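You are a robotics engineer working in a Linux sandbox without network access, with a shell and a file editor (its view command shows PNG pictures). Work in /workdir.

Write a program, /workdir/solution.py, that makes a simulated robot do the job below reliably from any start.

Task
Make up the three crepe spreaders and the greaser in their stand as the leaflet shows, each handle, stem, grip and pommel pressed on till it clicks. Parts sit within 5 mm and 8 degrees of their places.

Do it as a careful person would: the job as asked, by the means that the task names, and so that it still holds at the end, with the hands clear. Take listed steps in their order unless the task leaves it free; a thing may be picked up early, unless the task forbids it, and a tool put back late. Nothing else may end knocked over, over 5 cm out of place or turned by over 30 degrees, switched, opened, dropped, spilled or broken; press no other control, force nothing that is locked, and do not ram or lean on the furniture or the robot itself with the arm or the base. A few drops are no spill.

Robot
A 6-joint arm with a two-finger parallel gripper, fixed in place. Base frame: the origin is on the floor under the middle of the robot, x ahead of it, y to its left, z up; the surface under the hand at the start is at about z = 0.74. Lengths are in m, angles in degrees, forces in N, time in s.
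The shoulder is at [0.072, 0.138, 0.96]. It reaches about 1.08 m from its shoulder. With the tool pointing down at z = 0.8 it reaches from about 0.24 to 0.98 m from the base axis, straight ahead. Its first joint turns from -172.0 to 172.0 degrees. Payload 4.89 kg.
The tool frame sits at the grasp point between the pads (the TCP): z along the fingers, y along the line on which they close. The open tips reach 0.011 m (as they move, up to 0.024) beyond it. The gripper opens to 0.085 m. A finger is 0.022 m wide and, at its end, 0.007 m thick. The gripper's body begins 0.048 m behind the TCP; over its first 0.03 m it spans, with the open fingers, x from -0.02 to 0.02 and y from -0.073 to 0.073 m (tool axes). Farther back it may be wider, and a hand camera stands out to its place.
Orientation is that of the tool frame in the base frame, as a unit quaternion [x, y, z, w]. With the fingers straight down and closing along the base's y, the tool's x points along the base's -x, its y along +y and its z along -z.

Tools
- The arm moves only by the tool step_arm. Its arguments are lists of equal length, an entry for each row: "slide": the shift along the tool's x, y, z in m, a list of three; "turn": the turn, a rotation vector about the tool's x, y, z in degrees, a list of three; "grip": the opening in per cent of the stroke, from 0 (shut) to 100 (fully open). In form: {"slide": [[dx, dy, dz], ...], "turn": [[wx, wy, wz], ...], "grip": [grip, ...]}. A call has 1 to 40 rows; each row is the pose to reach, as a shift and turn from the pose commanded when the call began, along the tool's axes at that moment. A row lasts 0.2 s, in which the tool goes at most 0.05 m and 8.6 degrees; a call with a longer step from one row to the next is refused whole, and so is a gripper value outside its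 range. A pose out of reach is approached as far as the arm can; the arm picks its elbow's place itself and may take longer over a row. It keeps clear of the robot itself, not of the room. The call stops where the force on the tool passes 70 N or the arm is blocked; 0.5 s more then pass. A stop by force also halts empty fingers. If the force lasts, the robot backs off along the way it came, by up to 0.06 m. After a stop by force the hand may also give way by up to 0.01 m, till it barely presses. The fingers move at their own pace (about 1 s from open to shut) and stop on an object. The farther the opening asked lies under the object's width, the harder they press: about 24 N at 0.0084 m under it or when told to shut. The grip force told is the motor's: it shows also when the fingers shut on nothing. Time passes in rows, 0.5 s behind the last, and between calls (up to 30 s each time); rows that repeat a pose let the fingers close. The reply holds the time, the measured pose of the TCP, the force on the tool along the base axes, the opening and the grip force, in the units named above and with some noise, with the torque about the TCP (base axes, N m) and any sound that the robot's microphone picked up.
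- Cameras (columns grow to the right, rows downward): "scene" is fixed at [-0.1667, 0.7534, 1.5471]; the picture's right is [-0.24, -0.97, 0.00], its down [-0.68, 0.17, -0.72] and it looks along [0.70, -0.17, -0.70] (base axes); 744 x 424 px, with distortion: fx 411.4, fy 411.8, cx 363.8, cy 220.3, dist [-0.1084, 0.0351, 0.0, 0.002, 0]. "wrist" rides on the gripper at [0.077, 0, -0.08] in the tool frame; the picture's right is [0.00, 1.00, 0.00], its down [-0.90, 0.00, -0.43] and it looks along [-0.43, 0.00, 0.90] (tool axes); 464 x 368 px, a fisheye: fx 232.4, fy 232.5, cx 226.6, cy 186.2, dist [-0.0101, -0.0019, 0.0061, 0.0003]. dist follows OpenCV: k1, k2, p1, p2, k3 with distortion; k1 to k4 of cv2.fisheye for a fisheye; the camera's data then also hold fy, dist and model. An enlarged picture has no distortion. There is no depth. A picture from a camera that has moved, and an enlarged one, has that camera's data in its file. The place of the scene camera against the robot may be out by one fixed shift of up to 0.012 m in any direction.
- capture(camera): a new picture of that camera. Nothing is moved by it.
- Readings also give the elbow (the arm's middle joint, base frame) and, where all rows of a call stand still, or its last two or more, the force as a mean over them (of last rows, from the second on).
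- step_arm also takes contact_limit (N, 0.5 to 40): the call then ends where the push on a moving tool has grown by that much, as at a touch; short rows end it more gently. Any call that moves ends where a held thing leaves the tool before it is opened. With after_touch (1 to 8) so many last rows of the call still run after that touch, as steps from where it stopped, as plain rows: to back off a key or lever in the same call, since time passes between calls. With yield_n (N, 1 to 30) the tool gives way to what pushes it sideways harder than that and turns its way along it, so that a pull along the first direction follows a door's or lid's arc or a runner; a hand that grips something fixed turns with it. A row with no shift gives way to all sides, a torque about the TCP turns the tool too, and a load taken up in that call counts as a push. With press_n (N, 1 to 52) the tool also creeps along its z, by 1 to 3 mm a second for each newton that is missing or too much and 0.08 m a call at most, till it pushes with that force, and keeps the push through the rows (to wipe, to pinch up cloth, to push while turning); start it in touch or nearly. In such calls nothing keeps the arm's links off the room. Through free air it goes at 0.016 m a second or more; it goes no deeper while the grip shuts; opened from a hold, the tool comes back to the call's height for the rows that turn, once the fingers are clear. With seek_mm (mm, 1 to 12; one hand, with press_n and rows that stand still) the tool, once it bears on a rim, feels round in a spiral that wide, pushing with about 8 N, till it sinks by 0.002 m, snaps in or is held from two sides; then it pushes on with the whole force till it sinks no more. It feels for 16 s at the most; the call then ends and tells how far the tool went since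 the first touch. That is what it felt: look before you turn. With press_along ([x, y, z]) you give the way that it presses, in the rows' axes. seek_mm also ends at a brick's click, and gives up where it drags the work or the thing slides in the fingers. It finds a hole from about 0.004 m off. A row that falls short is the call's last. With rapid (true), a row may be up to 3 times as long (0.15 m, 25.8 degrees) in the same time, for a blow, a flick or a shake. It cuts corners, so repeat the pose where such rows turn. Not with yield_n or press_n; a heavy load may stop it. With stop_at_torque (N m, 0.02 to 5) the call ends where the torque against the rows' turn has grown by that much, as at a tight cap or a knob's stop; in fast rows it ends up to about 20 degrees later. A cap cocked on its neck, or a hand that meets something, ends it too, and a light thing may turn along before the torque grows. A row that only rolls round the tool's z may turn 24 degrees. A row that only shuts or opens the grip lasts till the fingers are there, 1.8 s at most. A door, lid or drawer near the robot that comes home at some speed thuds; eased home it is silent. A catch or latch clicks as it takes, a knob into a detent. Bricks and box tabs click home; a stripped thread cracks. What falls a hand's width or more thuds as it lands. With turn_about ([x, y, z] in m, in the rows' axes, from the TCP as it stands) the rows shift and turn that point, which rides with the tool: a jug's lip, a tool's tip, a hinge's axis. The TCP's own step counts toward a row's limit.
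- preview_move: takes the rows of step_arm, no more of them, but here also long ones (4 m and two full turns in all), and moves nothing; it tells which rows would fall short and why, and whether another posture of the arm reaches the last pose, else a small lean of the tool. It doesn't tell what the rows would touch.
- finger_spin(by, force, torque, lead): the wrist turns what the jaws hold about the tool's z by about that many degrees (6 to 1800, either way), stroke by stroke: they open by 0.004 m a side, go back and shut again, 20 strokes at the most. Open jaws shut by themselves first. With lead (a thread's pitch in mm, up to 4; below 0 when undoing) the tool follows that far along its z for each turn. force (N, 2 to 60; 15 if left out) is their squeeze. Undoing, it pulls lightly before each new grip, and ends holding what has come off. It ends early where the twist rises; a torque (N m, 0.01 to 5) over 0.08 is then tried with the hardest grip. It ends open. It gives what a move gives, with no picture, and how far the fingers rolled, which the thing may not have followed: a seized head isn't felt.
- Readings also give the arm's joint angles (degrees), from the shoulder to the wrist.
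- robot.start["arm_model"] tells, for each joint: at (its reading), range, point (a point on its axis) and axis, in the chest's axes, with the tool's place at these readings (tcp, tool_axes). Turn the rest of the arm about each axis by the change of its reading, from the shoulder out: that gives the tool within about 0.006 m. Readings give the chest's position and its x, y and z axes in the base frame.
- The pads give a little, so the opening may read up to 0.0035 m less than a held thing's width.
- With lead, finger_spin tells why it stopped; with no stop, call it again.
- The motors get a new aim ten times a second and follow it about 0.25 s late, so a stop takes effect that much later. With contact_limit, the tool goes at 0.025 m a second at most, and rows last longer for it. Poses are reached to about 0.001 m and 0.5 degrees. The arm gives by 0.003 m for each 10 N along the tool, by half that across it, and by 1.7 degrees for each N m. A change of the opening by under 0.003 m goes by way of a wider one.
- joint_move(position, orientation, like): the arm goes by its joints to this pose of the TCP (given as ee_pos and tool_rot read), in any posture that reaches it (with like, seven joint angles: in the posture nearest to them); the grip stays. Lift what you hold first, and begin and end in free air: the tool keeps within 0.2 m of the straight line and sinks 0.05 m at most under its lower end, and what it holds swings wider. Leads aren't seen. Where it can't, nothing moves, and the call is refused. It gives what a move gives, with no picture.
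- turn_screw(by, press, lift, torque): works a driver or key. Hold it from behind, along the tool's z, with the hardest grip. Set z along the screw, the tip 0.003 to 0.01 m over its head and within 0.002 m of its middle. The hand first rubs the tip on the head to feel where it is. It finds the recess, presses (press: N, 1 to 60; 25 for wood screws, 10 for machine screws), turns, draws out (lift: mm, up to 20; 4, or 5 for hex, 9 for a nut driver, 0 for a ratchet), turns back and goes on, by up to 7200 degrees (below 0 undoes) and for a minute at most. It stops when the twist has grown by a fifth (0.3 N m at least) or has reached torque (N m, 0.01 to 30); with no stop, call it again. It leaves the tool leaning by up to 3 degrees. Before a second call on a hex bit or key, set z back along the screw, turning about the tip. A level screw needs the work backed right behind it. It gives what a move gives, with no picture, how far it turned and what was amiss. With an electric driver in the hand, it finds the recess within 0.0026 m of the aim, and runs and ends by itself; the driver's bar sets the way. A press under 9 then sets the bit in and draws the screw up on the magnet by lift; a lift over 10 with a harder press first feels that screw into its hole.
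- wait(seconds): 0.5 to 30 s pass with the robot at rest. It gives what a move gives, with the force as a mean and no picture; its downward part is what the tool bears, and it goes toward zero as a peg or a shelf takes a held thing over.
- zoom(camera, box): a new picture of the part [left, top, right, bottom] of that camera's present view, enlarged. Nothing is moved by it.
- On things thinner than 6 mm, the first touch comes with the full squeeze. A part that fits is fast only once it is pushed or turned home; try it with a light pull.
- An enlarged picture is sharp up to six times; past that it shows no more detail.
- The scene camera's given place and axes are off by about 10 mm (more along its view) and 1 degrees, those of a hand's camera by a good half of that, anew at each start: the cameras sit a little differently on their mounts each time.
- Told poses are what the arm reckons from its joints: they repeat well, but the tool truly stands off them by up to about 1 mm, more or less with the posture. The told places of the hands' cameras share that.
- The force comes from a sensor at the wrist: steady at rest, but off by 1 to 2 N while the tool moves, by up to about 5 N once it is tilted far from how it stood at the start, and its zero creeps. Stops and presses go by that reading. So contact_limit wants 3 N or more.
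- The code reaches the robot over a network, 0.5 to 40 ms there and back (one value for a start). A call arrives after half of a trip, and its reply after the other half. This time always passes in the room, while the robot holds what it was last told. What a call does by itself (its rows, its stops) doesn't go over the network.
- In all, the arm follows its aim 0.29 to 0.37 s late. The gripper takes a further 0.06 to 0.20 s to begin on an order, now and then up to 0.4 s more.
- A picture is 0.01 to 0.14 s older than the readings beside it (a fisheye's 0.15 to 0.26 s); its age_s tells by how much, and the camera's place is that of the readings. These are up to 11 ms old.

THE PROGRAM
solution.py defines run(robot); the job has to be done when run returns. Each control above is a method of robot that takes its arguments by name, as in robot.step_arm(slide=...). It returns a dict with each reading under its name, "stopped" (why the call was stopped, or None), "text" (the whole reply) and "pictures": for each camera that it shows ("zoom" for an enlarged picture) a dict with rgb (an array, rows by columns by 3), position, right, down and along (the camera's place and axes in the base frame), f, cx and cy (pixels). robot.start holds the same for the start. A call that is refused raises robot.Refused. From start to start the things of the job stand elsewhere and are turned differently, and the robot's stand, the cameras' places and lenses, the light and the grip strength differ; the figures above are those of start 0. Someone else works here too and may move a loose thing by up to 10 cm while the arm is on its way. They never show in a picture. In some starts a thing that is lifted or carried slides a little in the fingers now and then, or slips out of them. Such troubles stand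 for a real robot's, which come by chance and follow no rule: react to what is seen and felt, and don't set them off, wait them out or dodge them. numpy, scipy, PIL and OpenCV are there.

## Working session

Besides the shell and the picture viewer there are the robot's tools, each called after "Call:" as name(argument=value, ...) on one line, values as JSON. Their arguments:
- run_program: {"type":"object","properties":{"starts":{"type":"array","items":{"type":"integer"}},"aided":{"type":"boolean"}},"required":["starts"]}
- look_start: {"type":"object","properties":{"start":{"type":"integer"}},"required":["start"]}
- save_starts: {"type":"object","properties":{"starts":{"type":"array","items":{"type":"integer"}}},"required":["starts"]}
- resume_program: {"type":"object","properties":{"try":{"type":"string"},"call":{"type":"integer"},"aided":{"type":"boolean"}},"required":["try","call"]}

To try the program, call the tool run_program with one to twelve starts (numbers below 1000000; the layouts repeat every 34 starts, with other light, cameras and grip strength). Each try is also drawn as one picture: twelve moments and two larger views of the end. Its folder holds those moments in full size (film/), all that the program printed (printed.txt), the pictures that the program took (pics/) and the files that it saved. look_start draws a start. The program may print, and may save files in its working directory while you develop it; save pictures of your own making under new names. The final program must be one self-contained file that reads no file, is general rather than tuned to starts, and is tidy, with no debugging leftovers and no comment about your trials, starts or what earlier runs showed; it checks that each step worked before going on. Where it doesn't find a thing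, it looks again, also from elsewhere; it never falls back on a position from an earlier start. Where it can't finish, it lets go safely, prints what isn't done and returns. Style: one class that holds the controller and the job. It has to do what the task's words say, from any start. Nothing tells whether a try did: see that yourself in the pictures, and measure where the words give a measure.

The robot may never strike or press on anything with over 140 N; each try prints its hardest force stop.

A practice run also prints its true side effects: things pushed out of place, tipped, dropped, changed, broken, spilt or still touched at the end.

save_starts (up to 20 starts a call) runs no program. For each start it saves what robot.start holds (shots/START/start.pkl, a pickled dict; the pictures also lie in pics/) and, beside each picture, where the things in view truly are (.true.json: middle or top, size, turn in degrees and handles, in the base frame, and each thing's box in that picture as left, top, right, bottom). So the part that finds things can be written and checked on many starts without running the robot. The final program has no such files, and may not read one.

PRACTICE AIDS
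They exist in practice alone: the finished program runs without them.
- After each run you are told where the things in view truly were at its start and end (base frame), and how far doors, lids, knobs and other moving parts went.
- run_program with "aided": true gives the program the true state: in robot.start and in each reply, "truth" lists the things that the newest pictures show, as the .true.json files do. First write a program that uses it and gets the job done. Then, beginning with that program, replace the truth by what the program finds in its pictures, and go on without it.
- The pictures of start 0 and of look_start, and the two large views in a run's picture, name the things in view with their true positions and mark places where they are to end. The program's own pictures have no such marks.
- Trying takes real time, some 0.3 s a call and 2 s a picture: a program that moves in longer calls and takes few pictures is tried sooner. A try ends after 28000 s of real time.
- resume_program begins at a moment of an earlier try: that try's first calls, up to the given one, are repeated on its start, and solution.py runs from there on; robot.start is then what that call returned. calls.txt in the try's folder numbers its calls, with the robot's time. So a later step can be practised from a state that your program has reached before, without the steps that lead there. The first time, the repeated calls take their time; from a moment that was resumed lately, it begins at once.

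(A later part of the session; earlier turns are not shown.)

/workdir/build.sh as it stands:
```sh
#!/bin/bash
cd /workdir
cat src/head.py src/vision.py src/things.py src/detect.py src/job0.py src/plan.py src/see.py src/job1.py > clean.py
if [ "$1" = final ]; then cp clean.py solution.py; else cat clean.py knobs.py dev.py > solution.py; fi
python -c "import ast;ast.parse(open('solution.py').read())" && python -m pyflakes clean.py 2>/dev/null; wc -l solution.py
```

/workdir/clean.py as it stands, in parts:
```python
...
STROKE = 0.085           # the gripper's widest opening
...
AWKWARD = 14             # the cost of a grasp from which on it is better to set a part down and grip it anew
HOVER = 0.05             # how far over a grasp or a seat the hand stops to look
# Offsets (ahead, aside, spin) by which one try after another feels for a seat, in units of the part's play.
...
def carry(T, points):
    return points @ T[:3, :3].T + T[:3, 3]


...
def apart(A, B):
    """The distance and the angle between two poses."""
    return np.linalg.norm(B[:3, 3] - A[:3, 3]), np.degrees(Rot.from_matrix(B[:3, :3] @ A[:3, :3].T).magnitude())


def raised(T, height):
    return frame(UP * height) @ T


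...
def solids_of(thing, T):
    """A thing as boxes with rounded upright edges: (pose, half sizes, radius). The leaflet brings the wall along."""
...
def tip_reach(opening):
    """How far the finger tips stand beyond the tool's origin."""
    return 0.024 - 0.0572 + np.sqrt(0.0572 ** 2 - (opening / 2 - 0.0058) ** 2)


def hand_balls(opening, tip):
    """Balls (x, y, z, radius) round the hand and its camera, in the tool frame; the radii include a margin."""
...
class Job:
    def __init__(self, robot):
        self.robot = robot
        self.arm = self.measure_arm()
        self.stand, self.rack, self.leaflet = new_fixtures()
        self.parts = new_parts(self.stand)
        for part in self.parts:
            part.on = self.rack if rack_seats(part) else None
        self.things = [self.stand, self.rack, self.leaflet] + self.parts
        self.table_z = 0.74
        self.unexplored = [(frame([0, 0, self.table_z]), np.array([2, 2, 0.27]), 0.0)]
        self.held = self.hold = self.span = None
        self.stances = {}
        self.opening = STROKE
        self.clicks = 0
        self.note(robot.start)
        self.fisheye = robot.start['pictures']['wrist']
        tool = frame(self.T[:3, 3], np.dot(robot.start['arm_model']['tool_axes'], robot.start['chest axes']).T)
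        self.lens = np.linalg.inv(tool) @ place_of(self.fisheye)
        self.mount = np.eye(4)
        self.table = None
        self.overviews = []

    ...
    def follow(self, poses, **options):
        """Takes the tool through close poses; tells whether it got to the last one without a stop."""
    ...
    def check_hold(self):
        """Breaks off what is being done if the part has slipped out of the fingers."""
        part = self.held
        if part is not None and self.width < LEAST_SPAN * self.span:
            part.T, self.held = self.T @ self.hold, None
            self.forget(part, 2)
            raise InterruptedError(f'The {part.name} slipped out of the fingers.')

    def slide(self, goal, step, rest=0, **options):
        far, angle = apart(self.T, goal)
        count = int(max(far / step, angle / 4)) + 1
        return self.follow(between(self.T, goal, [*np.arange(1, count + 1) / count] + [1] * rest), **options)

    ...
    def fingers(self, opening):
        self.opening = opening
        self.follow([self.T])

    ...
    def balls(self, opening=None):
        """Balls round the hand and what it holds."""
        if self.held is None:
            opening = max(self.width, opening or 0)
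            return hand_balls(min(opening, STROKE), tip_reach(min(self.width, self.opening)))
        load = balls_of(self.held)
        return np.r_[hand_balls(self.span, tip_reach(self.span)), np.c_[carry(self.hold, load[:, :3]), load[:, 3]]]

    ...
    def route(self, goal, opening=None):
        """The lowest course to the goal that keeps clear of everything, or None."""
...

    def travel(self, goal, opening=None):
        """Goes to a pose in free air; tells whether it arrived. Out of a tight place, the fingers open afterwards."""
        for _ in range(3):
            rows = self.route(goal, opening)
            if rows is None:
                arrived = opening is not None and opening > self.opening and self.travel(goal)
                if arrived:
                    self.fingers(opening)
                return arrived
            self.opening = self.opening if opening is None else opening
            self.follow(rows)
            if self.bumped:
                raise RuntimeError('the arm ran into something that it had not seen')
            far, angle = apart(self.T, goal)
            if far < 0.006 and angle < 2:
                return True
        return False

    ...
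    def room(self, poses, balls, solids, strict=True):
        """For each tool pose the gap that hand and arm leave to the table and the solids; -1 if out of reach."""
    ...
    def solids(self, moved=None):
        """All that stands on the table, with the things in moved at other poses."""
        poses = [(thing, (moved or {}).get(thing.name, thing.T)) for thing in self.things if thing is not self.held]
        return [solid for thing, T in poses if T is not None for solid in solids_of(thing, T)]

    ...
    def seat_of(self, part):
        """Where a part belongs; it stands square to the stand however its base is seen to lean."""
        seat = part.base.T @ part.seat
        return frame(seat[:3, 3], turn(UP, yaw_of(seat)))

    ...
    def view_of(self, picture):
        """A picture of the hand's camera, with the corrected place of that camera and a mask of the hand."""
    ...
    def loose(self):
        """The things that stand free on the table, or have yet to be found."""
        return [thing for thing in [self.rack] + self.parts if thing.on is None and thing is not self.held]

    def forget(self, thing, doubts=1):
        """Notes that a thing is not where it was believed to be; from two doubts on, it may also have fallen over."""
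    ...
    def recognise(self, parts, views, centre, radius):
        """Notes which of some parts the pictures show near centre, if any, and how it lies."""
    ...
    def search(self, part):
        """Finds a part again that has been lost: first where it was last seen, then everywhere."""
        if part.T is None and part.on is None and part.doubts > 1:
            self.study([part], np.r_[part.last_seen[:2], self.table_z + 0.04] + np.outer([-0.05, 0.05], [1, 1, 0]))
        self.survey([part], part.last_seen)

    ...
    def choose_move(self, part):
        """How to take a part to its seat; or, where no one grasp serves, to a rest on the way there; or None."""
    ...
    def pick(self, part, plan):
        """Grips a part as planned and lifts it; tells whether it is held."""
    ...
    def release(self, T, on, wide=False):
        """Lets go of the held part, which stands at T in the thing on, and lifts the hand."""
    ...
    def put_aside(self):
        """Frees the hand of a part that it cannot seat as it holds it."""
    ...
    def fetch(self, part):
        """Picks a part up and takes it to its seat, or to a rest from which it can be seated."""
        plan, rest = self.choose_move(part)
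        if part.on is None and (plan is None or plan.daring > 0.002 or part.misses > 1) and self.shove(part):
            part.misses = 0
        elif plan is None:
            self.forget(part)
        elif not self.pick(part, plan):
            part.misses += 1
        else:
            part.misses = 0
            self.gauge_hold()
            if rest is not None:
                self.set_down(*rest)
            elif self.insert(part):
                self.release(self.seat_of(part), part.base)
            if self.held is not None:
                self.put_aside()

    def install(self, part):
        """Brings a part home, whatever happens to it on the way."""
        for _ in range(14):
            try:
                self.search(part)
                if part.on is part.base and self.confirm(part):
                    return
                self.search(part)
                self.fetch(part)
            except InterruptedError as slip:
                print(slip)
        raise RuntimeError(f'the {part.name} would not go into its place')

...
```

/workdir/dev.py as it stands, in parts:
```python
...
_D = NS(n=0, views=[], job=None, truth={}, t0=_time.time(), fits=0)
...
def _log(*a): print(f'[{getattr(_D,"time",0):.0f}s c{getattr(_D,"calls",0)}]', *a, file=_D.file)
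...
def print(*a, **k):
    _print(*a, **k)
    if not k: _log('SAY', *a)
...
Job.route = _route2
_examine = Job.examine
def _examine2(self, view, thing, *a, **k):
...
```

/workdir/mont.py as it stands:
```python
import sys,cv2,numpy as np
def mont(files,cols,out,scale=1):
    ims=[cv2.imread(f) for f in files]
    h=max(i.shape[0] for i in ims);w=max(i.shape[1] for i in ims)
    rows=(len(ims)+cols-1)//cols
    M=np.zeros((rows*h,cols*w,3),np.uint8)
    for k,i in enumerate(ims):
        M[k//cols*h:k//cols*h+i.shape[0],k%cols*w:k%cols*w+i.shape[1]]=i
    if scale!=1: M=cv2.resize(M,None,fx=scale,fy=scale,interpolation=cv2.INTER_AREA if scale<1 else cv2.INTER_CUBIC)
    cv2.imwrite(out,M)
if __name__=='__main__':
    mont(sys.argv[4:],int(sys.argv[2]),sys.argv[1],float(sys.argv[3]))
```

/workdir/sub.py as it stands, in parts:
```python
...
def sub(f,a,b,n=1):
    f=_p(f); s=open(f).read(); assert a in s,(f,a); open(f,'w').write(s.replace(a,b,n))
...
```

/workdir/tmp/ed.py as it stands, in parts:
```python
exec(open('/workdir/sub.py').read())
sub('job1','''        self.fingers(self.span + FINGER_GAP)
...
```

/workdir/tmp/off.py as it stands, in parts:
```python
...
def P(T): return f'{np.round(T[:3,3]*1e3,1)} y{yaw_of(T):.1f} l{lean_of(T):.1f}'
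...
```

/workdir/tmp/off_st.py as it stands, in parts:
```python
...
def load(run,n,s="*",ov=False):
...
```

View /workdir/tmp/m.png

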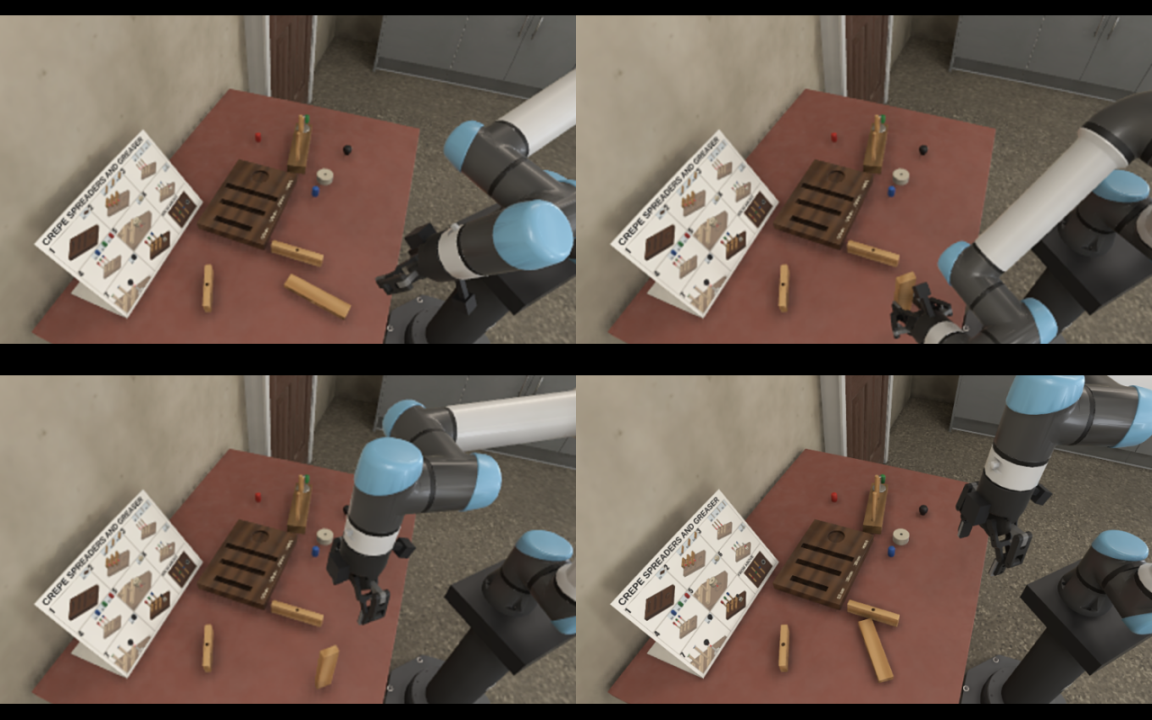

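Call:
run_program(starts=[20], aided=true)

```text
start 20: the program ran to its end; ended at 651 s after 383 calls; force stops 0; side effects: none; picture: runs/024_start20/film.png
truly, at the start (base frame, m): spreader stand middle [0.533, 0.618, 0.756], turned -46.0 degrees; short spreader bar middle [0.293, 0.833, 0.76], turned -110.0 degrees; medium spreader bar middle [0.29, 0.571, 0.76], turned -45.0 degrees; long spreader bar middle [0.175, 0.549, 0.76], turned -59.0 degrees; felt puck middle [0.526, 0.347, 0.754], turned 168.0 degrees; short spreader handle middle [0.717, 0.341, 0.81], turned -34.0 degrees; red grip middle [0.816, 0.474, 0.757], turned -127.0 degrees; medium spreader handle middle [0.621, 0.406, 0.822], turned -34.0 degrees; green grip middle [0.84, 0.254, 0.757], turned -20.0 degrees; long spreader handle middle [0.669, 0.373, 0.835], turned -34.0 degrees; blue grip middle [0.48, 0.409, 0.757], turned -72.0 degrees; greaser stem middle [0.769, 0.307, 0.797], turned -34.0 degrees; black pommel middle [0.609, 0.205, 0.756], turned -22.0 degrees; drilled block middle [0.695, 0.356, 0.758], turned -34.0 degrees
truly, at the end (base frame, m): spreader stand middle [0.533, 0.618, 0.756], turned -46.0 degrees; short spreader bar middle [0.458, 0.701, 0.774], turned -46.0 degrees; medium spreader bar middle [0.505, 0.653, 0.774], turned -46.0 degrees; long spreader bar middle [0.552, 0.606, 0.774], turned -46.0 degrees; felt puck middle [0.605, 0.551, 0.775], turned 150.0 degrees; short spreader handle middle [0.458, 0.701, 0.842], turned 22.0 degrees; red grip middle [0.458, 0.701, 0.895], turned -60.0 degrees; medium spreader handle middle [0.505, 0.653, 0.854], turned -46.0 degrees; green grip middle [0.505, 0.653, 0.92], turned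 76.0 degrees; long spreader handle middle [0.552, 0.606, 0.867], turned -7.0 degrees; blue grip middle [0.552, 0.606, 0.945], turned -32.0 degrees; greaser stem middle [0.605, 0.551, 0.81], turned 37.0 degrees; black pommel middle [0.605, 0.551, 0.848], turned -30.0 degrees
The spreaders and the greaser are made up.
real 984 cpu 27 views 122
```

```bash
cd /workdir && ls runs/023_start20/pics/*.png | tail -n 16; python mont.py tmp/m.png 4 0.7 $(ls runs/023_start20/pics/*.png | tail -n 12); for f in $(ls runs/023_start20/pics/*.json | tail -n 7); do python -c "
import json,sys
d=json.load(open('$f')); print('$f'[-14:], {k:d[k] for k in ('position','along','f')})"; done; grep -n "SAY\|choose_move\|STUDY" runs/024_start20/log.txt | cut -c1-200 | head -30
```

```text
runs/023_start20/pics/062_zoom.png
runs/023_start20/pics/075_zoom.png
runs/023_start20/pics/078_zoom.png
runs/023_start20/pics/081_zoom.png
runs/023_start20/pics/094_zoom.png
runs/023_start20/pics/096_zoom.png
runs/023_start20/pics/099_zoom.png
runs/023_start20/pics/100_zoom.png
runs/023_start20/pics/107_zoom.png
runs/023_start20/pics/111_zoom.png
runs/023_start20/pics/120_zoom.png
runs/023_start20/pics/122_zoom.png
runs/023_start20/pics/125_zoom.png
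runs/023_start20/pics/127_zoom.png
runs/023_start20/pics/129_zoom.png
runs/023_start20/pics/132_zoom.png
/111_zoom.json {'position': [0.0529, 0.6004, 0.9944], 'along': [0.4509, -0.0274, -0.8921], 'f': 201.8}
/120_zoom.json {'position': [0.2827, 0.7496, 1.1189], 'along': [-0.6044, -0.4647, -0.6472], 'f': 421.4}
/122_zoom.json {'position': [0.3254, 0.4749, 1.1015], 'along': [-0.7145, 0.3671, -0.5956], 'f': 484.8}
/125_zoom.json {'position': [0.0813, 0.4987, 1.1872], 'along': [0.0187, 0.4614, -0.887], 'f': 484.5}
/127_zoom.json {'position': [0.0755, 0.368, 1.1297], 'along': [0.0305, 0.7298, -0.683], 'f': 448.8}
/129_zoom.json {'position': [-0.1626, 0.4968, 1.102], 'along': [0.7429, 0.3089, -0.5938], 'f': 426.5}
/132_zoom.json {'position': [-0.0959, 0.767, 1.1189], 'along': [0.5623, -0.5168, -0.6456], 'f': 481.1}
92:[86s c47] choose_move long bar cost 0.2 w0.018 pick [174.5 548.7 785.6] y-149.1 l179.8 dare 0.0  cpu0.0
123:[136s c77] choose_move medium bar cost 0.1 w0.018 pick [290.3 571.  785.8] y-134.8 l179.9 dare 0.0  cpu0.0
145:[166s c96] choose_move short bar cost 0.4 w0.018 pick [293.  833.4 786. ] y159.9 l179.7 dare 0.0  cpu0.0
167:[198s c118] choose_move long handle cost 0.5 w0.013 pick [668.  372.9 920.1] y-161.0 l179.9 dare 0.0  cpu0.1
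202:[246s c152] choose_move medium handle cost 0.6 w0.013 pick [619.8 405.  895.1] y-153.5 l180.0 dare 0.0  cpu0.1
224:[281s c172] choose_move short handle cost 0.6 w0.013 pick [716.5 340.7 870. ] y-161.0 l179.9 dare 0.0  cpu0.1
246:[321s c192] choose_move blue grip cost 0.2 w0.023 pick [479.5 408.8 770.5] y-172.5 l179.8 dare 0.0  cpu0.1
267:[359s c212] choose_move green grip cost 0.3 w0.023 pick [840.2 253.8 770.5] y-172.5 l179.9 dare 0.0  cpu0.0
277:[366s c216] choose_move green grip cost 0.3 w0.023 pick [783.  182.9 770.5] y-180.0 l179.8 dare 0.0  cpu0.0
298:[407s c239] choose_move red grip cost 0.2 w0.023 pick [815.9 472.9 770.6] y-157.5 l180.0 dare 0.0  cpu0.0
318:[447s c259] choose_move felt puck cost 0.1 w0.055 pick [526.2 346.7 773.7] y-157.5 l180.0 dare 0.0  cpu0.0
342:[480s c281] choose_move greaser stem cost 0.6 w0.012 pick [767.8 306.4 836. ] y-168.5 l179.8 dare 0.0  cpu0.1
427:[579s c353] choose_move black pommel cost 0.1 w0.033 pick [609.  205.  771.8] y-172.5 l180.0 dare 0.0  cpu0.0
526:[651s c383] SAY The spreaders and the greaser are made up.
527:[651s c383] SAY real 984 cpu 27 views 122
```

View /workdir/tmp/m.png

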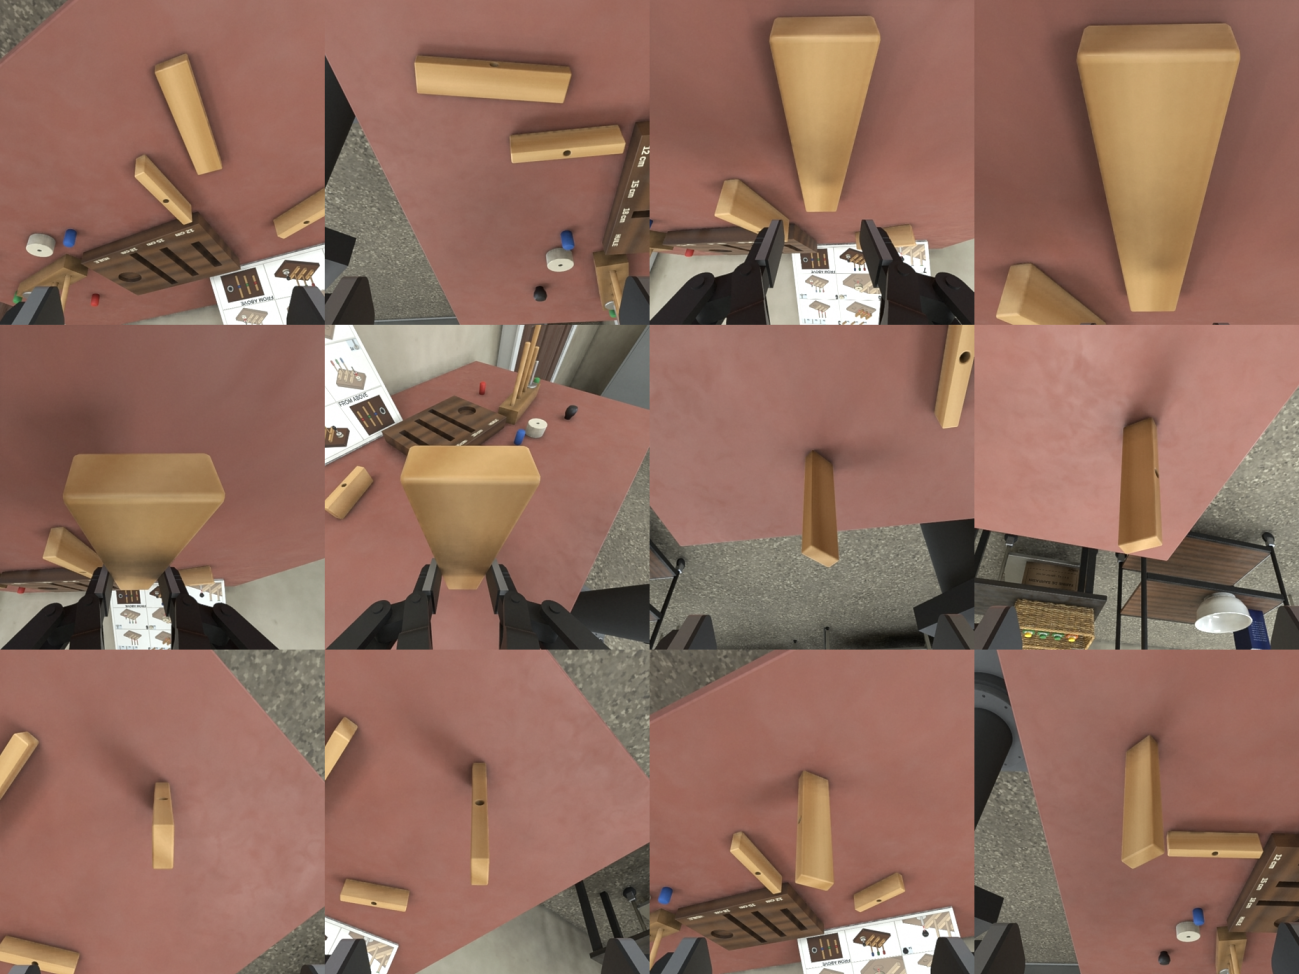

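```bash
cd /workdir && cat tmp/off.py; sed -n 1,95p runs/024_start20/log.txt | grep -v "^          " | cut -c1-170 | tail -n 30; cat runs/023_start20/pics/132_zoom.json
```

```text
import pickle,json,time,sys,glob
exec(open('/workdir/clean.py').read())
np.set_printoptions(precision=2,suppress=True,linewidth=200)
def P(T): return f'{np.round(T[:3,3]*1e3,1)} y{yaw_of(T):.1f} l{lean_of(T):.1f}'
def load(run,n,s="*",ov=False):
    d=pickle.load(open(glob.glob(f'/workdir/runs/{run:03d}_start{s}/v/{n:03d}.pkl')[0],'rb'))
    j=Job(NS(start=pickle.load(open('/workdir/shots/0/start.pkl','rb'))))
    j.T,j.width,j.mount,j.table,j.table_z,j.hold=d['T'],d['width'],d['mount'],d['table'],d['table_z'],d['hold']
    j.by={t.name:t for t in j.things}; j.held=j.by.get(d['held']); j.unexplored=[]; j.opening=j.width; j.span=d.get('span') or (j.held and j.held.width); j.truth=d.get('truth')
    for k,(T,on,home) in d['things'].items(): t=j.by[k]; t.T,t.on,t.home=T,j.by.get(on),home
    j.lens=np.linalg.inv(d['T'])@place_of(d['picture'])
    if ov:
        for f in sorted(glob.glob(glob.glob(f'/workdir/runs/{run:03d}_start{s}')[0]+'/v/*.pkl'))[9:45]:
            e=pickle.load(open(f,'rb'))
            if e['picture']['f']<420 and e['held'] is None and not any(t[2] for t in e['things'].values()):
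                w=j.view_of(e['picture']); j.overviews.append((w,colour_map(w,'table')))
    return j,j.view_of(d['picture'])
def draw(v,thing,T,covers=(),floor=-np.inf,reach=0.002,scale=2):
    im=cv2.resize(v.rgb.astype(np.uint8)[...,::-1],None,fx=scale,fy=scale,interpolation=cv2.INTER_CUBIC)
    e=edges(v,thing,T,reach,v.hand|paint(v,covers,3),floor)
    for u in project(v,e.points): cv2.circle(im,tuple(int(x) for x in (u+0.5)*scale),1,(0,255,0),-1)
    for u in e.at[e.good]: cv2.circle(im,tuple(int(x) for x in (u+0.5)*scale),1,(0,0,255),-1)
    return im
[80s c42]   v27 fit long handle 0.89/151 [668.3 372.8 748.1] y-33.5 l0.1 d[-0.46  0.35  0.01] a0.2 err[-0.89 -0.12  0.11]
[80s c42]   v27 fit medium handle 1.00/131 [619.7 404.9 748.1] y-33.5 l0.0 d[ 0.06  0.09 -0.02] a0.1 err[-1.25 -1.04  0.63]
[80s c42]   v27 fit short handle 0.83/98 [716.6 340.7 748. ] y-33.5 l0.1 d[-0.11  0.03 -0.01] a0.1 err[-0.44 -0.28  0.04]
[80s c42]   v27 fit greaser stem 0.88/57 [768.  306.4 760. ] y-33.5 l0.2 d[-0.39 -0.17 -0.01] a0.2 err[-1.11 -0.63 -0.02]
[80s c42] read_rack  cpu1.9
[86s c45]   v29 fit blue grip 1.00/127 [479.5 408.9 739.8] y-0.0 l0.2 d[ 0.28 -0.61 -0.11] a0.2 err[-0.47 -0.17 -0.5 ]
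[86s c46]   v30 fit felt puck 1.00/220 [526.2 346.7 740. ] y0.0 l0.0 d[ 0.58 -0.62  0.11] a0.0 err[ 0.19 -0.28 -0.02]
[86s c47]   v31 fit black pommel 0.92/132 [609.1 205.  739.8] y-0.0 l0.0 d[-0.76 -0.23 -0.07] a0.0 err[0.05 0.02 0.14]
[86s c47] read_rack  cpu0.0
[86s c47] survey 
      stand [532.9 616.9 739.9] y-45.6 l0.0
      rack [694.9 355.1 740.1] y-33.5 l0.0
      leaflet [514.4 965.8 740. ] y-45.8 l0.0
      long bar [174.5 548.9 739.7] y30.9 l0.2
      medium bar [290.2 571.  739.9] y45.2 l0.1
      short bar [292.9 833.2 740. ] y159.9 l0.3
      long handle [668.3 372.8 748.1] y-33.5 l0.1
      medium handle [619.7 404.9 748.1] y-33.5 l0.0
      short handle [716.6 340.7 748. ] y-33.5 l0.1
      blue grip [479.5 408.9 739.8] y-0.0 l0.2
      green grip [840.3 253.8 739.8] y0.0 l0.1
      red grip [815.9 472.9 739.8] y-0.0 l0.0
      felt puck [526.2 346.7 740. ] y0.0 l0.0
      greaser stem [768.  306.4 760. ] y-33.5 l0.2
      black pommel [609.1 205.  739.8] y-0.0 l0.0 cpu9.1
[86s c47] survey  cpu0.0
[86s c47] survey  cpu0.0
[86s c47] choose_move long bar cost 0.2 w0.018 pick [174.5 548.7 785.6] y-149.1 l179.8 dare 0.0  cpu0.0
[93s c50]   v33 fit long bar 1.00/220 [174.5 549.1 740. ] y30.9 l0.2 d[-0.02  0.25  0.22] a0.1 err[-0.53  0.06 -0.04]
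[100s c53] pick long bar True cpu0.4
{"position": [-0.0959, 0.767, 1.1189], "right": [0.6757, 0.7372, -0.0016], "down": [0.4767, -0.4353, 0.7637], "along": [0.5623, -0.5168, -0.6456], "f": 481.1, "cx": 234.9, "cy": 279.9, "age_s": 0.166}
```

```bash
cd /workdir && cat > tmp/r20.py <<'EOF'
exec(open('/workdir/tmp/off.py').read())
j,v=load(24,33,20,ov=True)
bar=j.by['long bar']; bar.T=None; bar.doubts=4; j.held=None; j.width=j.opening=STROKE
views=[]
for n in (120,122,125,127,129,132):
    p=json.load(open(f'runs/023_start20/pics/{n}_zoom.json')); p['rgb']=cv2.imread(f'runs/023_start20/pics/{n}_zoom.png')[...,::-1]
    views.append(j.view_of(p))
    print(n,P(j.T))
centre=np.array([0.085,0.648,0.78])
j.recognise([bar],views,centre,0.05)
print(bar.T is not None and (P(bar.T),carry(bar.T,bar.middle),bar.T[:3,:3]))
if bar.T is not None:
    plan,rest=j.choose_move(bar)
    print(plan and (P(plan.pick),plan.pick[:3,:3],plan.cost,plan.width,plan.daring),rest)
    rows=j.route(raised(plan.pick,HOVER),plan.opening)
    print(len(rows))
    g=j.room(rows,j.balls(plan.opening),solids_of(bar,bar.T),False)
    for r,x in zip(rows,g): print(P(r),round(x*1e3,1))
EOF
python tmp/r20.py
```

```text
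120 [ 201.8  686.9 1077.3] y37.3 l155.8
122 [ 231.8  522.3 1066.7] y-27.1 l152.1
125 [  84.1  577.7 1110.1] y-92.6 l178.0
127 [  79.2  468.2 1083.3] y-92.4 l158.6
129 [ -65.8  537.4 1067.5] y-157.7 l151.9
132 [ -20.1  698.1 1077.5] y137.5 l155.7
('[ 88.1 618.  829.9] y96.9 l90.0', array([0.09, 0.6 , 0.83]), array([[-0.  , -1.  , -0.06],
       [ 0.  ,  0.06, -1.  ],
       [ 1.  , -0.  ,  0.  ]]))
('[ 85.4 571.2 835.9] y86.7 l127.5', array([[ 0.04,  1.  ,  0.05],
       [ 0.61, -0.06,  0.79],
       [ 0.79,  0.  , -0.61]]), np.float64(5.765425278187031), 0.018, 0.0) None
34
[ -19.7  697.8 1077. ] y137.3 l155.9 154.3
[ -18.6  696.7 1075.5] y136.7 l156.3 154.3
[ -16.8  695.  1073.1] y135.8 l156.9 154.3
[ -14.4  692.7 1069.9] y134.6 l157.8 154.3
[ -11.4  689.9 1065.9] y133.0 l158.9 154.3
[  -8.   686.5 1061.2] y131.3 l160.2 154.3
[  -4.1  682.7 1055.9] y129.4 l161.7 154.3
[   0.2  678.4 1050. ] y127.3 l163.2 153.6
[   4.7  673.7 1043.5] y125.1 l164.7 144.6
[   9.5  668.7 1036.7] y122.9 l165.9 135.1
[  14.5  663.4 1029.5] y120.6 l166.7 125.0
[  19.6  657.8 1022. ] y118.4 l166.7 114.4
[  24.8  652.  1014.2] y116.2 l165.7 103.6
[  30.   646.  1006.3] y114.1 l163.8 92.7
[ 35.2 639.9 998.2] y112.0 l161.3 81.8
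[ 40.3 633.8 990.2] y109.9 l158.3 71.0
[ 45.3 627.6 982.2] y107.9 l155.1 60.3
[ 50.1 621.5 974.2] y105.9 l151.7 50.0
[ 54.7 615.4 966.5] y104.0 l148.4 40.7
[ 59.2 609.5 958.9] y102.0 l145.3 33.0
[ 63.3 603.8 951.7] y100.0 l142.3 26.8
[ 67.2 598.4 944.9] y98.1 l139.5 22.7
[ 70.8 593.3 938.5] y96.2 l137.1 21.3
[ 74.  588.6 932.5] y94.3 l134.9 21.7
[ 76.9 584.4 927.2] y92.6 l132.9 22.9
[ 79.3 580.6 922.5] y91.0 l131.3 25.2
[ 81.4 577.4 918.5] y89.5 l130.0 27.1
[ 83.1 574.8 915.3] y88.3 l128.9 29.0
[ 84.3 572.8 912.9] y87.4 l128.1 30.4
[ 85.1 571.6 911.4] y86.9 l127.7 31.2
[ 85.4 571.2 910.9] y86.7 l127.5 31.5
[ 85.4 571.2 885.9] y86.7 l127.5 31.5
[ 85.4 571.2 885.9] y86.7 l127.5 31.5
[ 85.4 571.2 885.9] y86.7 l127.5 31.5
```

```bash
cd /workdir && cat > solution.py <<'EOF'
def run(robot):
    print(robot.start.get('text'))
    robot.capture(camera='scene')
    robot.capture(camera='wrist')
EOF
```

```text
(no output)
```

Call:
resume_program(try="runs/023_start20", call=107)

```text
start 20: the program ran to its end; ended at 239 s after 2 calls; force stops 1, the hardest at 106 N; side effects: rz bar long is still touched; picture: runs/025_start20/film.png
truly, at the start (base frame, m): spreader stand middle [0.533, 0.618, 0.756], turned -46.0 degrees; short spreader bar middle [0.293, 0.833, 0.76], turned -110.0 degrees; medium spreader bar middle [0.29, 0.571, 0.76], turned -45.0 degrees; long spreader bar middle [0.175, 0.549, 0.76], turned -59.0 degrees; felt puck middle [0.526, 0.347, 0.754], turned 168.0 degrees; short spreader handle middle [0.717, 0.341, 0.81], turned -34.0 degrees; red grip middle [0.816, 0.474, 0.757], turned -127.0 degrees; medium spreader handle middle [0.621, 0.406, 0.822], turned -34.0 degrees; green grip middle [0.84, 0.254,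 0.757], turned -20.0 degrees; long spreader handle middle [0.669, 0.373, 0.835], turned -34.0 degrees; blue grip middle [0.48, 0.409, 0.757], turned -72.0 degrees; greaser stem middle [0.769, 0.307, 0.797], turned -34.0 degrees; black pommel middle [0.609, 0.205, 0.756], turned -22.0 degrees; drilled block middle [0.695, 0.356, 0.758], turned -34.0 degrees
truly, at the end (base frame, m): spreader stand middle [0.533, 0.618, 0.756], turned -46.0 degrees; short spreader bar middle [0.293, 0.833, 0.76], turned -110.0 degrees; medium spreader bar middle [0.29, 0.571, 0.76], turned -45.0 degrees; long spreader bar middle [0.096, 0.589, 0.832], turned 177.0 degrees; felt puck middle [0.526, 0.347, 0.754], turned 168.0 degrees; short spreader handle middle [0.717, 0.341, 0.81], turned -34.0 degrees; red grip middle [0.816, 0.474, 0.757], turned -127.0 degrees; medium spreader handle middle [0.621, 0.406, 0.822], turned -34.0 degrees; green grip middle [0.84, 0.254, 0.757], turned -20.0 degrees; long spreader handle middle [0.669, 0.373, 0.835], turned -34.0 degrees; blue grip middle [0.48, 0.409, 0.757], turned -72.0 degrees; greaser stem middle [0.769, 0.307, 0.797], turned -34.0 degrees; black pommel middle [0.609, 0.205, 0.756], turned -22.0 degrees
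time: 239.2
ee_pos: [0.0889, 0.5711, 0.9403]
tool_rot: [0.627, 0.611, 0.375, -0.303]
wrist_force: [-2.2, 0.2, 3.7]
wrist_torque: [-0.03, -0.29, -0.37]
grip_width: 0.034
grasp_force: 0.5
joint angles: [68.0, 21.6, 0.0, 138.8, 217.1, 77.2, 166.4]
elbow: [0.1119, 0.1469, 1.3549]
joints allow a turn about the tool's z of: [0.0, -340.0]
chest position: [-0.0, -0.0, 0.9601]
chest axes: [[1.0, 0.0, 0.0], [0.0, 1.0, 0.0001], [0.0, -0.0001, 1.0]]
stops so far: 1, the hardest at 106 N
stopped in row 33: the force on the tool passed its limit at 106 N (the readings are from after the stop); the commanded pose is now the measured one
```

```bash
cd /workdir && ls runs/025_start20/pics | tail -4; python - <<'EOF'
import pickle
s=pickle.load(open('shots/0/start.pkl','rb'))
import pprint; pprint.pprint(s['arm_model'])
EOF
```

```text
135_scene.json
135_scene.png
136_wrist.json
136_wrist.png
{'at': [-4.83, -0.64, 0.0, 99.25, 98.6, 90.05, -4.83],
 'axis': [[0.0, 0.0, 1.0],
          [0.0842, 0.9964, 0.0],
          [0.0, 0.0, 0.0],
          [0.0842, 0.9964, 0.0],
          [-0.0842, -0.9964, 0.0],
          [-0.9964, 0.0842, 0.0001],
          [-0.0001, -0.0009, -1.0]],
 'point': [[0.06, 0.0, 0.0],
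           [0.0716, 0.1375, 0.0],
           [0.0716, 0.1375, 0.0],
           [0.0559, 0.0074, 0.425],
           [0.4421, -0.0253, 0.3663],
           [0.4528, 0.1013, 0.3663],
           [0.5524, 0.0928, 0.2663]],
 'range': [[-170.0, 170.0],
           [-95.0, 112.0],
           [0.0, 0.0],
           [2.0, 164.0],
           [-66.0, 273.0],
           [-170.0, 170.0],
           [-175.0, 175.0]],
 'slides': [False, False, False, False, False, False, False],
 'tcp': [0.5524, 0.0926, 0.1243],
 'tool_axes': [[-1.0, 0.0, 0.0001],
               [0.0, 1.0, -0.0009],
               [-0.0001, -0.0009, -1.0]]}
```

View /workdir/runs/025_start20/film.png

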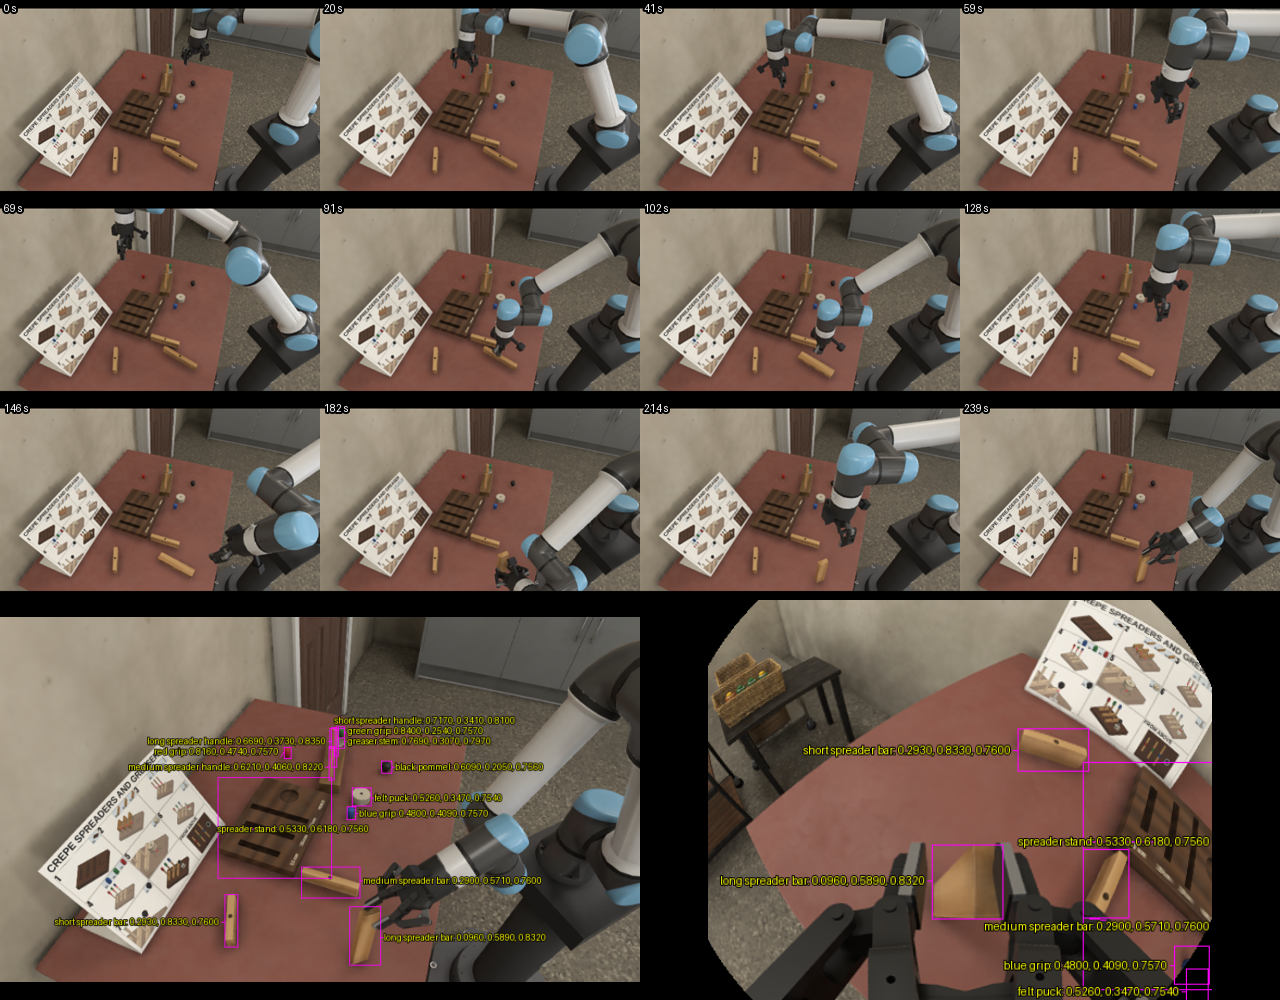

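```bash
cd /workdir && cat sub.py && grep -n "self.balls(\|bumped" src/*.py dev.py
```

```text
import os
def _p(f): return f if os.path.exists(f) else f'/workdir/src/{f}.py'
def sub(f,a,b,n=1):
    f=_p(f); s=open(f).read(); assert a in s,(f,a); open(f,'w').write(s.replace(a,b,n))
def cut(f,a,b,new):
    f=_p(f); s=open(f).read(); i=s.index(a); k=s.index(b,i+1) if b else len(s); open(f,'w').write(s[:i]+new+s[k:])
src/job0.py:31:        self.bumped = 'passed its limit' in str(reply.get('stopped'))
src/job0.py:132:        balls, solids = self.balls(opening), self.solids()
src/job0.py:165:            if self.bumped:
src/job1.py:121:        balls, solids = self.balls(), self.solids()
src/see.py:47:            if self.room(pose[None], self.balls(opening), self.solids())[0] > 0.015 and self.travel(pose, opening):
```

```bash
cd /workdir && cat > tmp/e23.py <<'EOF'
exec(open('/workdir/sub.py').read())
sub('head', '''HOVER = 0.05 ''', '''TIGHT = 0.01             # the gap round the hand under which it goes by feel
HOVER = 0.05 ''')
sub('job0', '''        self.clicks = 0
''', '''        self.clicks = self.bumps = 0
''')
sub('job0', '''raise InterruptedError(f'The {part.name} slipped out of the fingers.')''', '''raise InterruptedError(f'the {part.name} slipped out of the fingers')''')
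sub('job0', '''        """Balls round the hand and what it holds."""
        if self.held is None:
            opening = max(self.width, opening or 0)
            return hand_balls(min(opening, STROKE), tip_reach(min(self.width, self.opening)))
''', '''        """Balls round the hand, with its fingers anywhere on their way to an opening, and round what it holds."""
        if self.held is None:
            first, last = min(self.width, STROKE), self.opening if opening is None else opening
            widths = np.linspace(first, last, int(abs(last - first) / 0.02 + 1.9))
            return np.concatenate([hand_balls(width, tip_reach(width)) for width in widths])
''')
sub('job0', '''    def travel(self, goal, opening=None):''', '''    def drive(self, rows, opening):
        """Follows a route. The fingers only move once they are in the clear, and a tight place is entered by feel."""
        clear = np.flatnonzero(self.room(rows, self.balls(opening), self.solids(), False) > TIGHT)
        first, last = (0 if opening is None else clear[0], clear[-1] + 1) if len(clear) else (0, 0)
        under_way = self.follow(rows[:first])
        if under_way and opening is not None:
            self.opening = opening
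        if under_way and self.follow(rows[first:last]):
            entry = self.T
            if not self.follow(rows[last:], contact_limit=8):
                self.slide(entry, 0.005, contact_limit=8)
        elif self.bumped:
            self.recoil()

    def recoil(self):
        """Lifts the hand off something that it has run into, and doubts the loose parts that were near it."""
        for part in self.loose():
            if part is not self.rack and part.T is not None and apart(part.T, self.T)[0] < 0.2:
                self.forget(part, 2)
        self.slide(raised(self.T, 2 * HOVER), 0.01, contact_limit=8)
        self.bumps += 1
        raise (InterruptedError if self.bumps < 2 else RuntimeError)('the hand ran into something')

    def travel(self, goal, opening=None):''')
sub('job0', '''            self.opening = self.opening if opening is None else opening
            self.follow(rows)
            if self.bumped:
                raise RuntimeError('the arm ran into something that it had not seen')
''', '''            self.drive(rows, opening)
''')
sub('job1', '''                self.release(self.seat_of(part), part.base)
            if self.held is not None:
                self.put_aside()
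''', '''                self.release(self.seat_of(part), part.base)
''')
sub('job1', '''            try:
                self.search(part)
                if part.on is part.base''', '''            try:
                if self.held is not None:
                    self.put_aside()
                for lost in [part] + [other for other in self.parts if other.doubts > 1]:
                    self.search(lost)
                if part.on is part.base''')
sub('job1', '''            except InterruptedError as slip:
                print(slip)''', '''            except InterruptedError as mishap:
                print(f'Looking again: {mishap}.')''')
sub('/workdir/dev.py', '''_examine = Job.examine''', '''_drive = Job.drive
def _drive2(self, rows, opening):
    g = self.room(rows, self.balls(opening), self.solids(), False); t = _D.time
    _drive(self, rows, opening)
    if g.min() < TIGHT: _log('TIGHT', ''.join('.' if x > TIGHT else 'x' for x in g), f'{g.min()*1e3:.0f} mm, {_D.time - t:.1f} s, off {apart(self.T, rows[-1])[0]*1e3:.1f}')
Job.drive = _drive2
_examine = Job.examine''')
EOF
python tmp/e23.py && ./build.sh && sed -i 's/^    g=j.room.*/    g=j.room(rows,j.balls(plan.opening),j.solids(),False)/' tmp/r20.py && python tmp/r20.py | tail -n 25; awk 'length>120' clean.py
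```

```text
2088 solution.py
[  19.6  657.8 1038.6] y118.4 l166.7 112.8
[  24.8  652.  1033.2] y116.2 l165.7 104.3
[  30.   646.  1027.6] y114.1 l163.8 95.8
[  35.2  639.9 1022. ] y112.0 l161.3 87.4
[  40.3  633.8 1016.4] y109.9 l158.3 79.3
[  45.3  627.6 1010.8] y107.9 l155.1 71.6
[  50.1  621.5 1005.2] y105.9 l151.7 64.5
[ 54.7 615.4 999.8] y104.0 l148.4 58.1
[ 59.2 609.5 994.5] y102.0 l145.3 52.4
[ 63.3 603.8 989.5] y100.0 l142.3 47.0
[ 67.2 598.4 984.7] y98.1 l139.5 42.0
[ 70.8 593.3 980.2] y96.2 l137.1 37.2
[ 74.  588.6 976.1] y94.3 l134.9 32.9
[ 76.9 584.4 972.3] y92.6 l132.9 29.2
[ 79.3 580.6 969. ] y91.0 l131.3 26.2
[ 81.4 577.4 966.2] y89.5 l130.0 23.9
[ 83.1 574.8 964. ] y88.3 l128.9 22.2
[ 84.3 572.8 962.3] y87.4 l128.1 21.1
[ 85.1 571.6 961.3] y86.9 l127.7 20.5
[ 85.4 571.2 960.9] y86.7 l127.5 20.3
[ 85.4 571.2 941.5] y86.7 l127.5 8.1
[ 85.4 571.2 905.3] y86.7 l127.5 6.0
[ 85.4 571.2 885.9] y86.7 l127.5 6.0
[ 85.4 571.2 885.9] y86.7 l127.5 6.0
[ 85.4 571.2 885.9] y86.7 l127.5 6.0
```

```bash
cd /workdir && cat > tmp/e23b.py <<'EOF'
exec(open('/workdir/sub.py').read())
sub('/workdir/dev.py', '''    _drive(self, rows, opening)
''', '''    if BUMP and hasattr(_D, 'job') and len(rows) > 8 and not getattr(_D, 'bumped', 0) and _D.rng.uniform() < BUMP and _D.mark < 1e8:
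        _D.bumped = 1; _log('DEV BUMP', self.held and self.held.name); self.follow(rows[:-4]); self.recoil()
    _drive(self, rows, opening)
''')
EOF
python tmp/e23b.py; cat > knobs.py <<'EOF'

PATIENCE, SEED, DROP_ROWS, SKIP = 900, 3, (3, 42), ()
DROPS = dict(bar=0.7, handle=0.12, grip=0.1, puck=0.1, stem=0.15, pommel=0.1)
FLIP = False
BUMP = 0.05
EOF
./build.sh
```

```text
2091 solution.py
```

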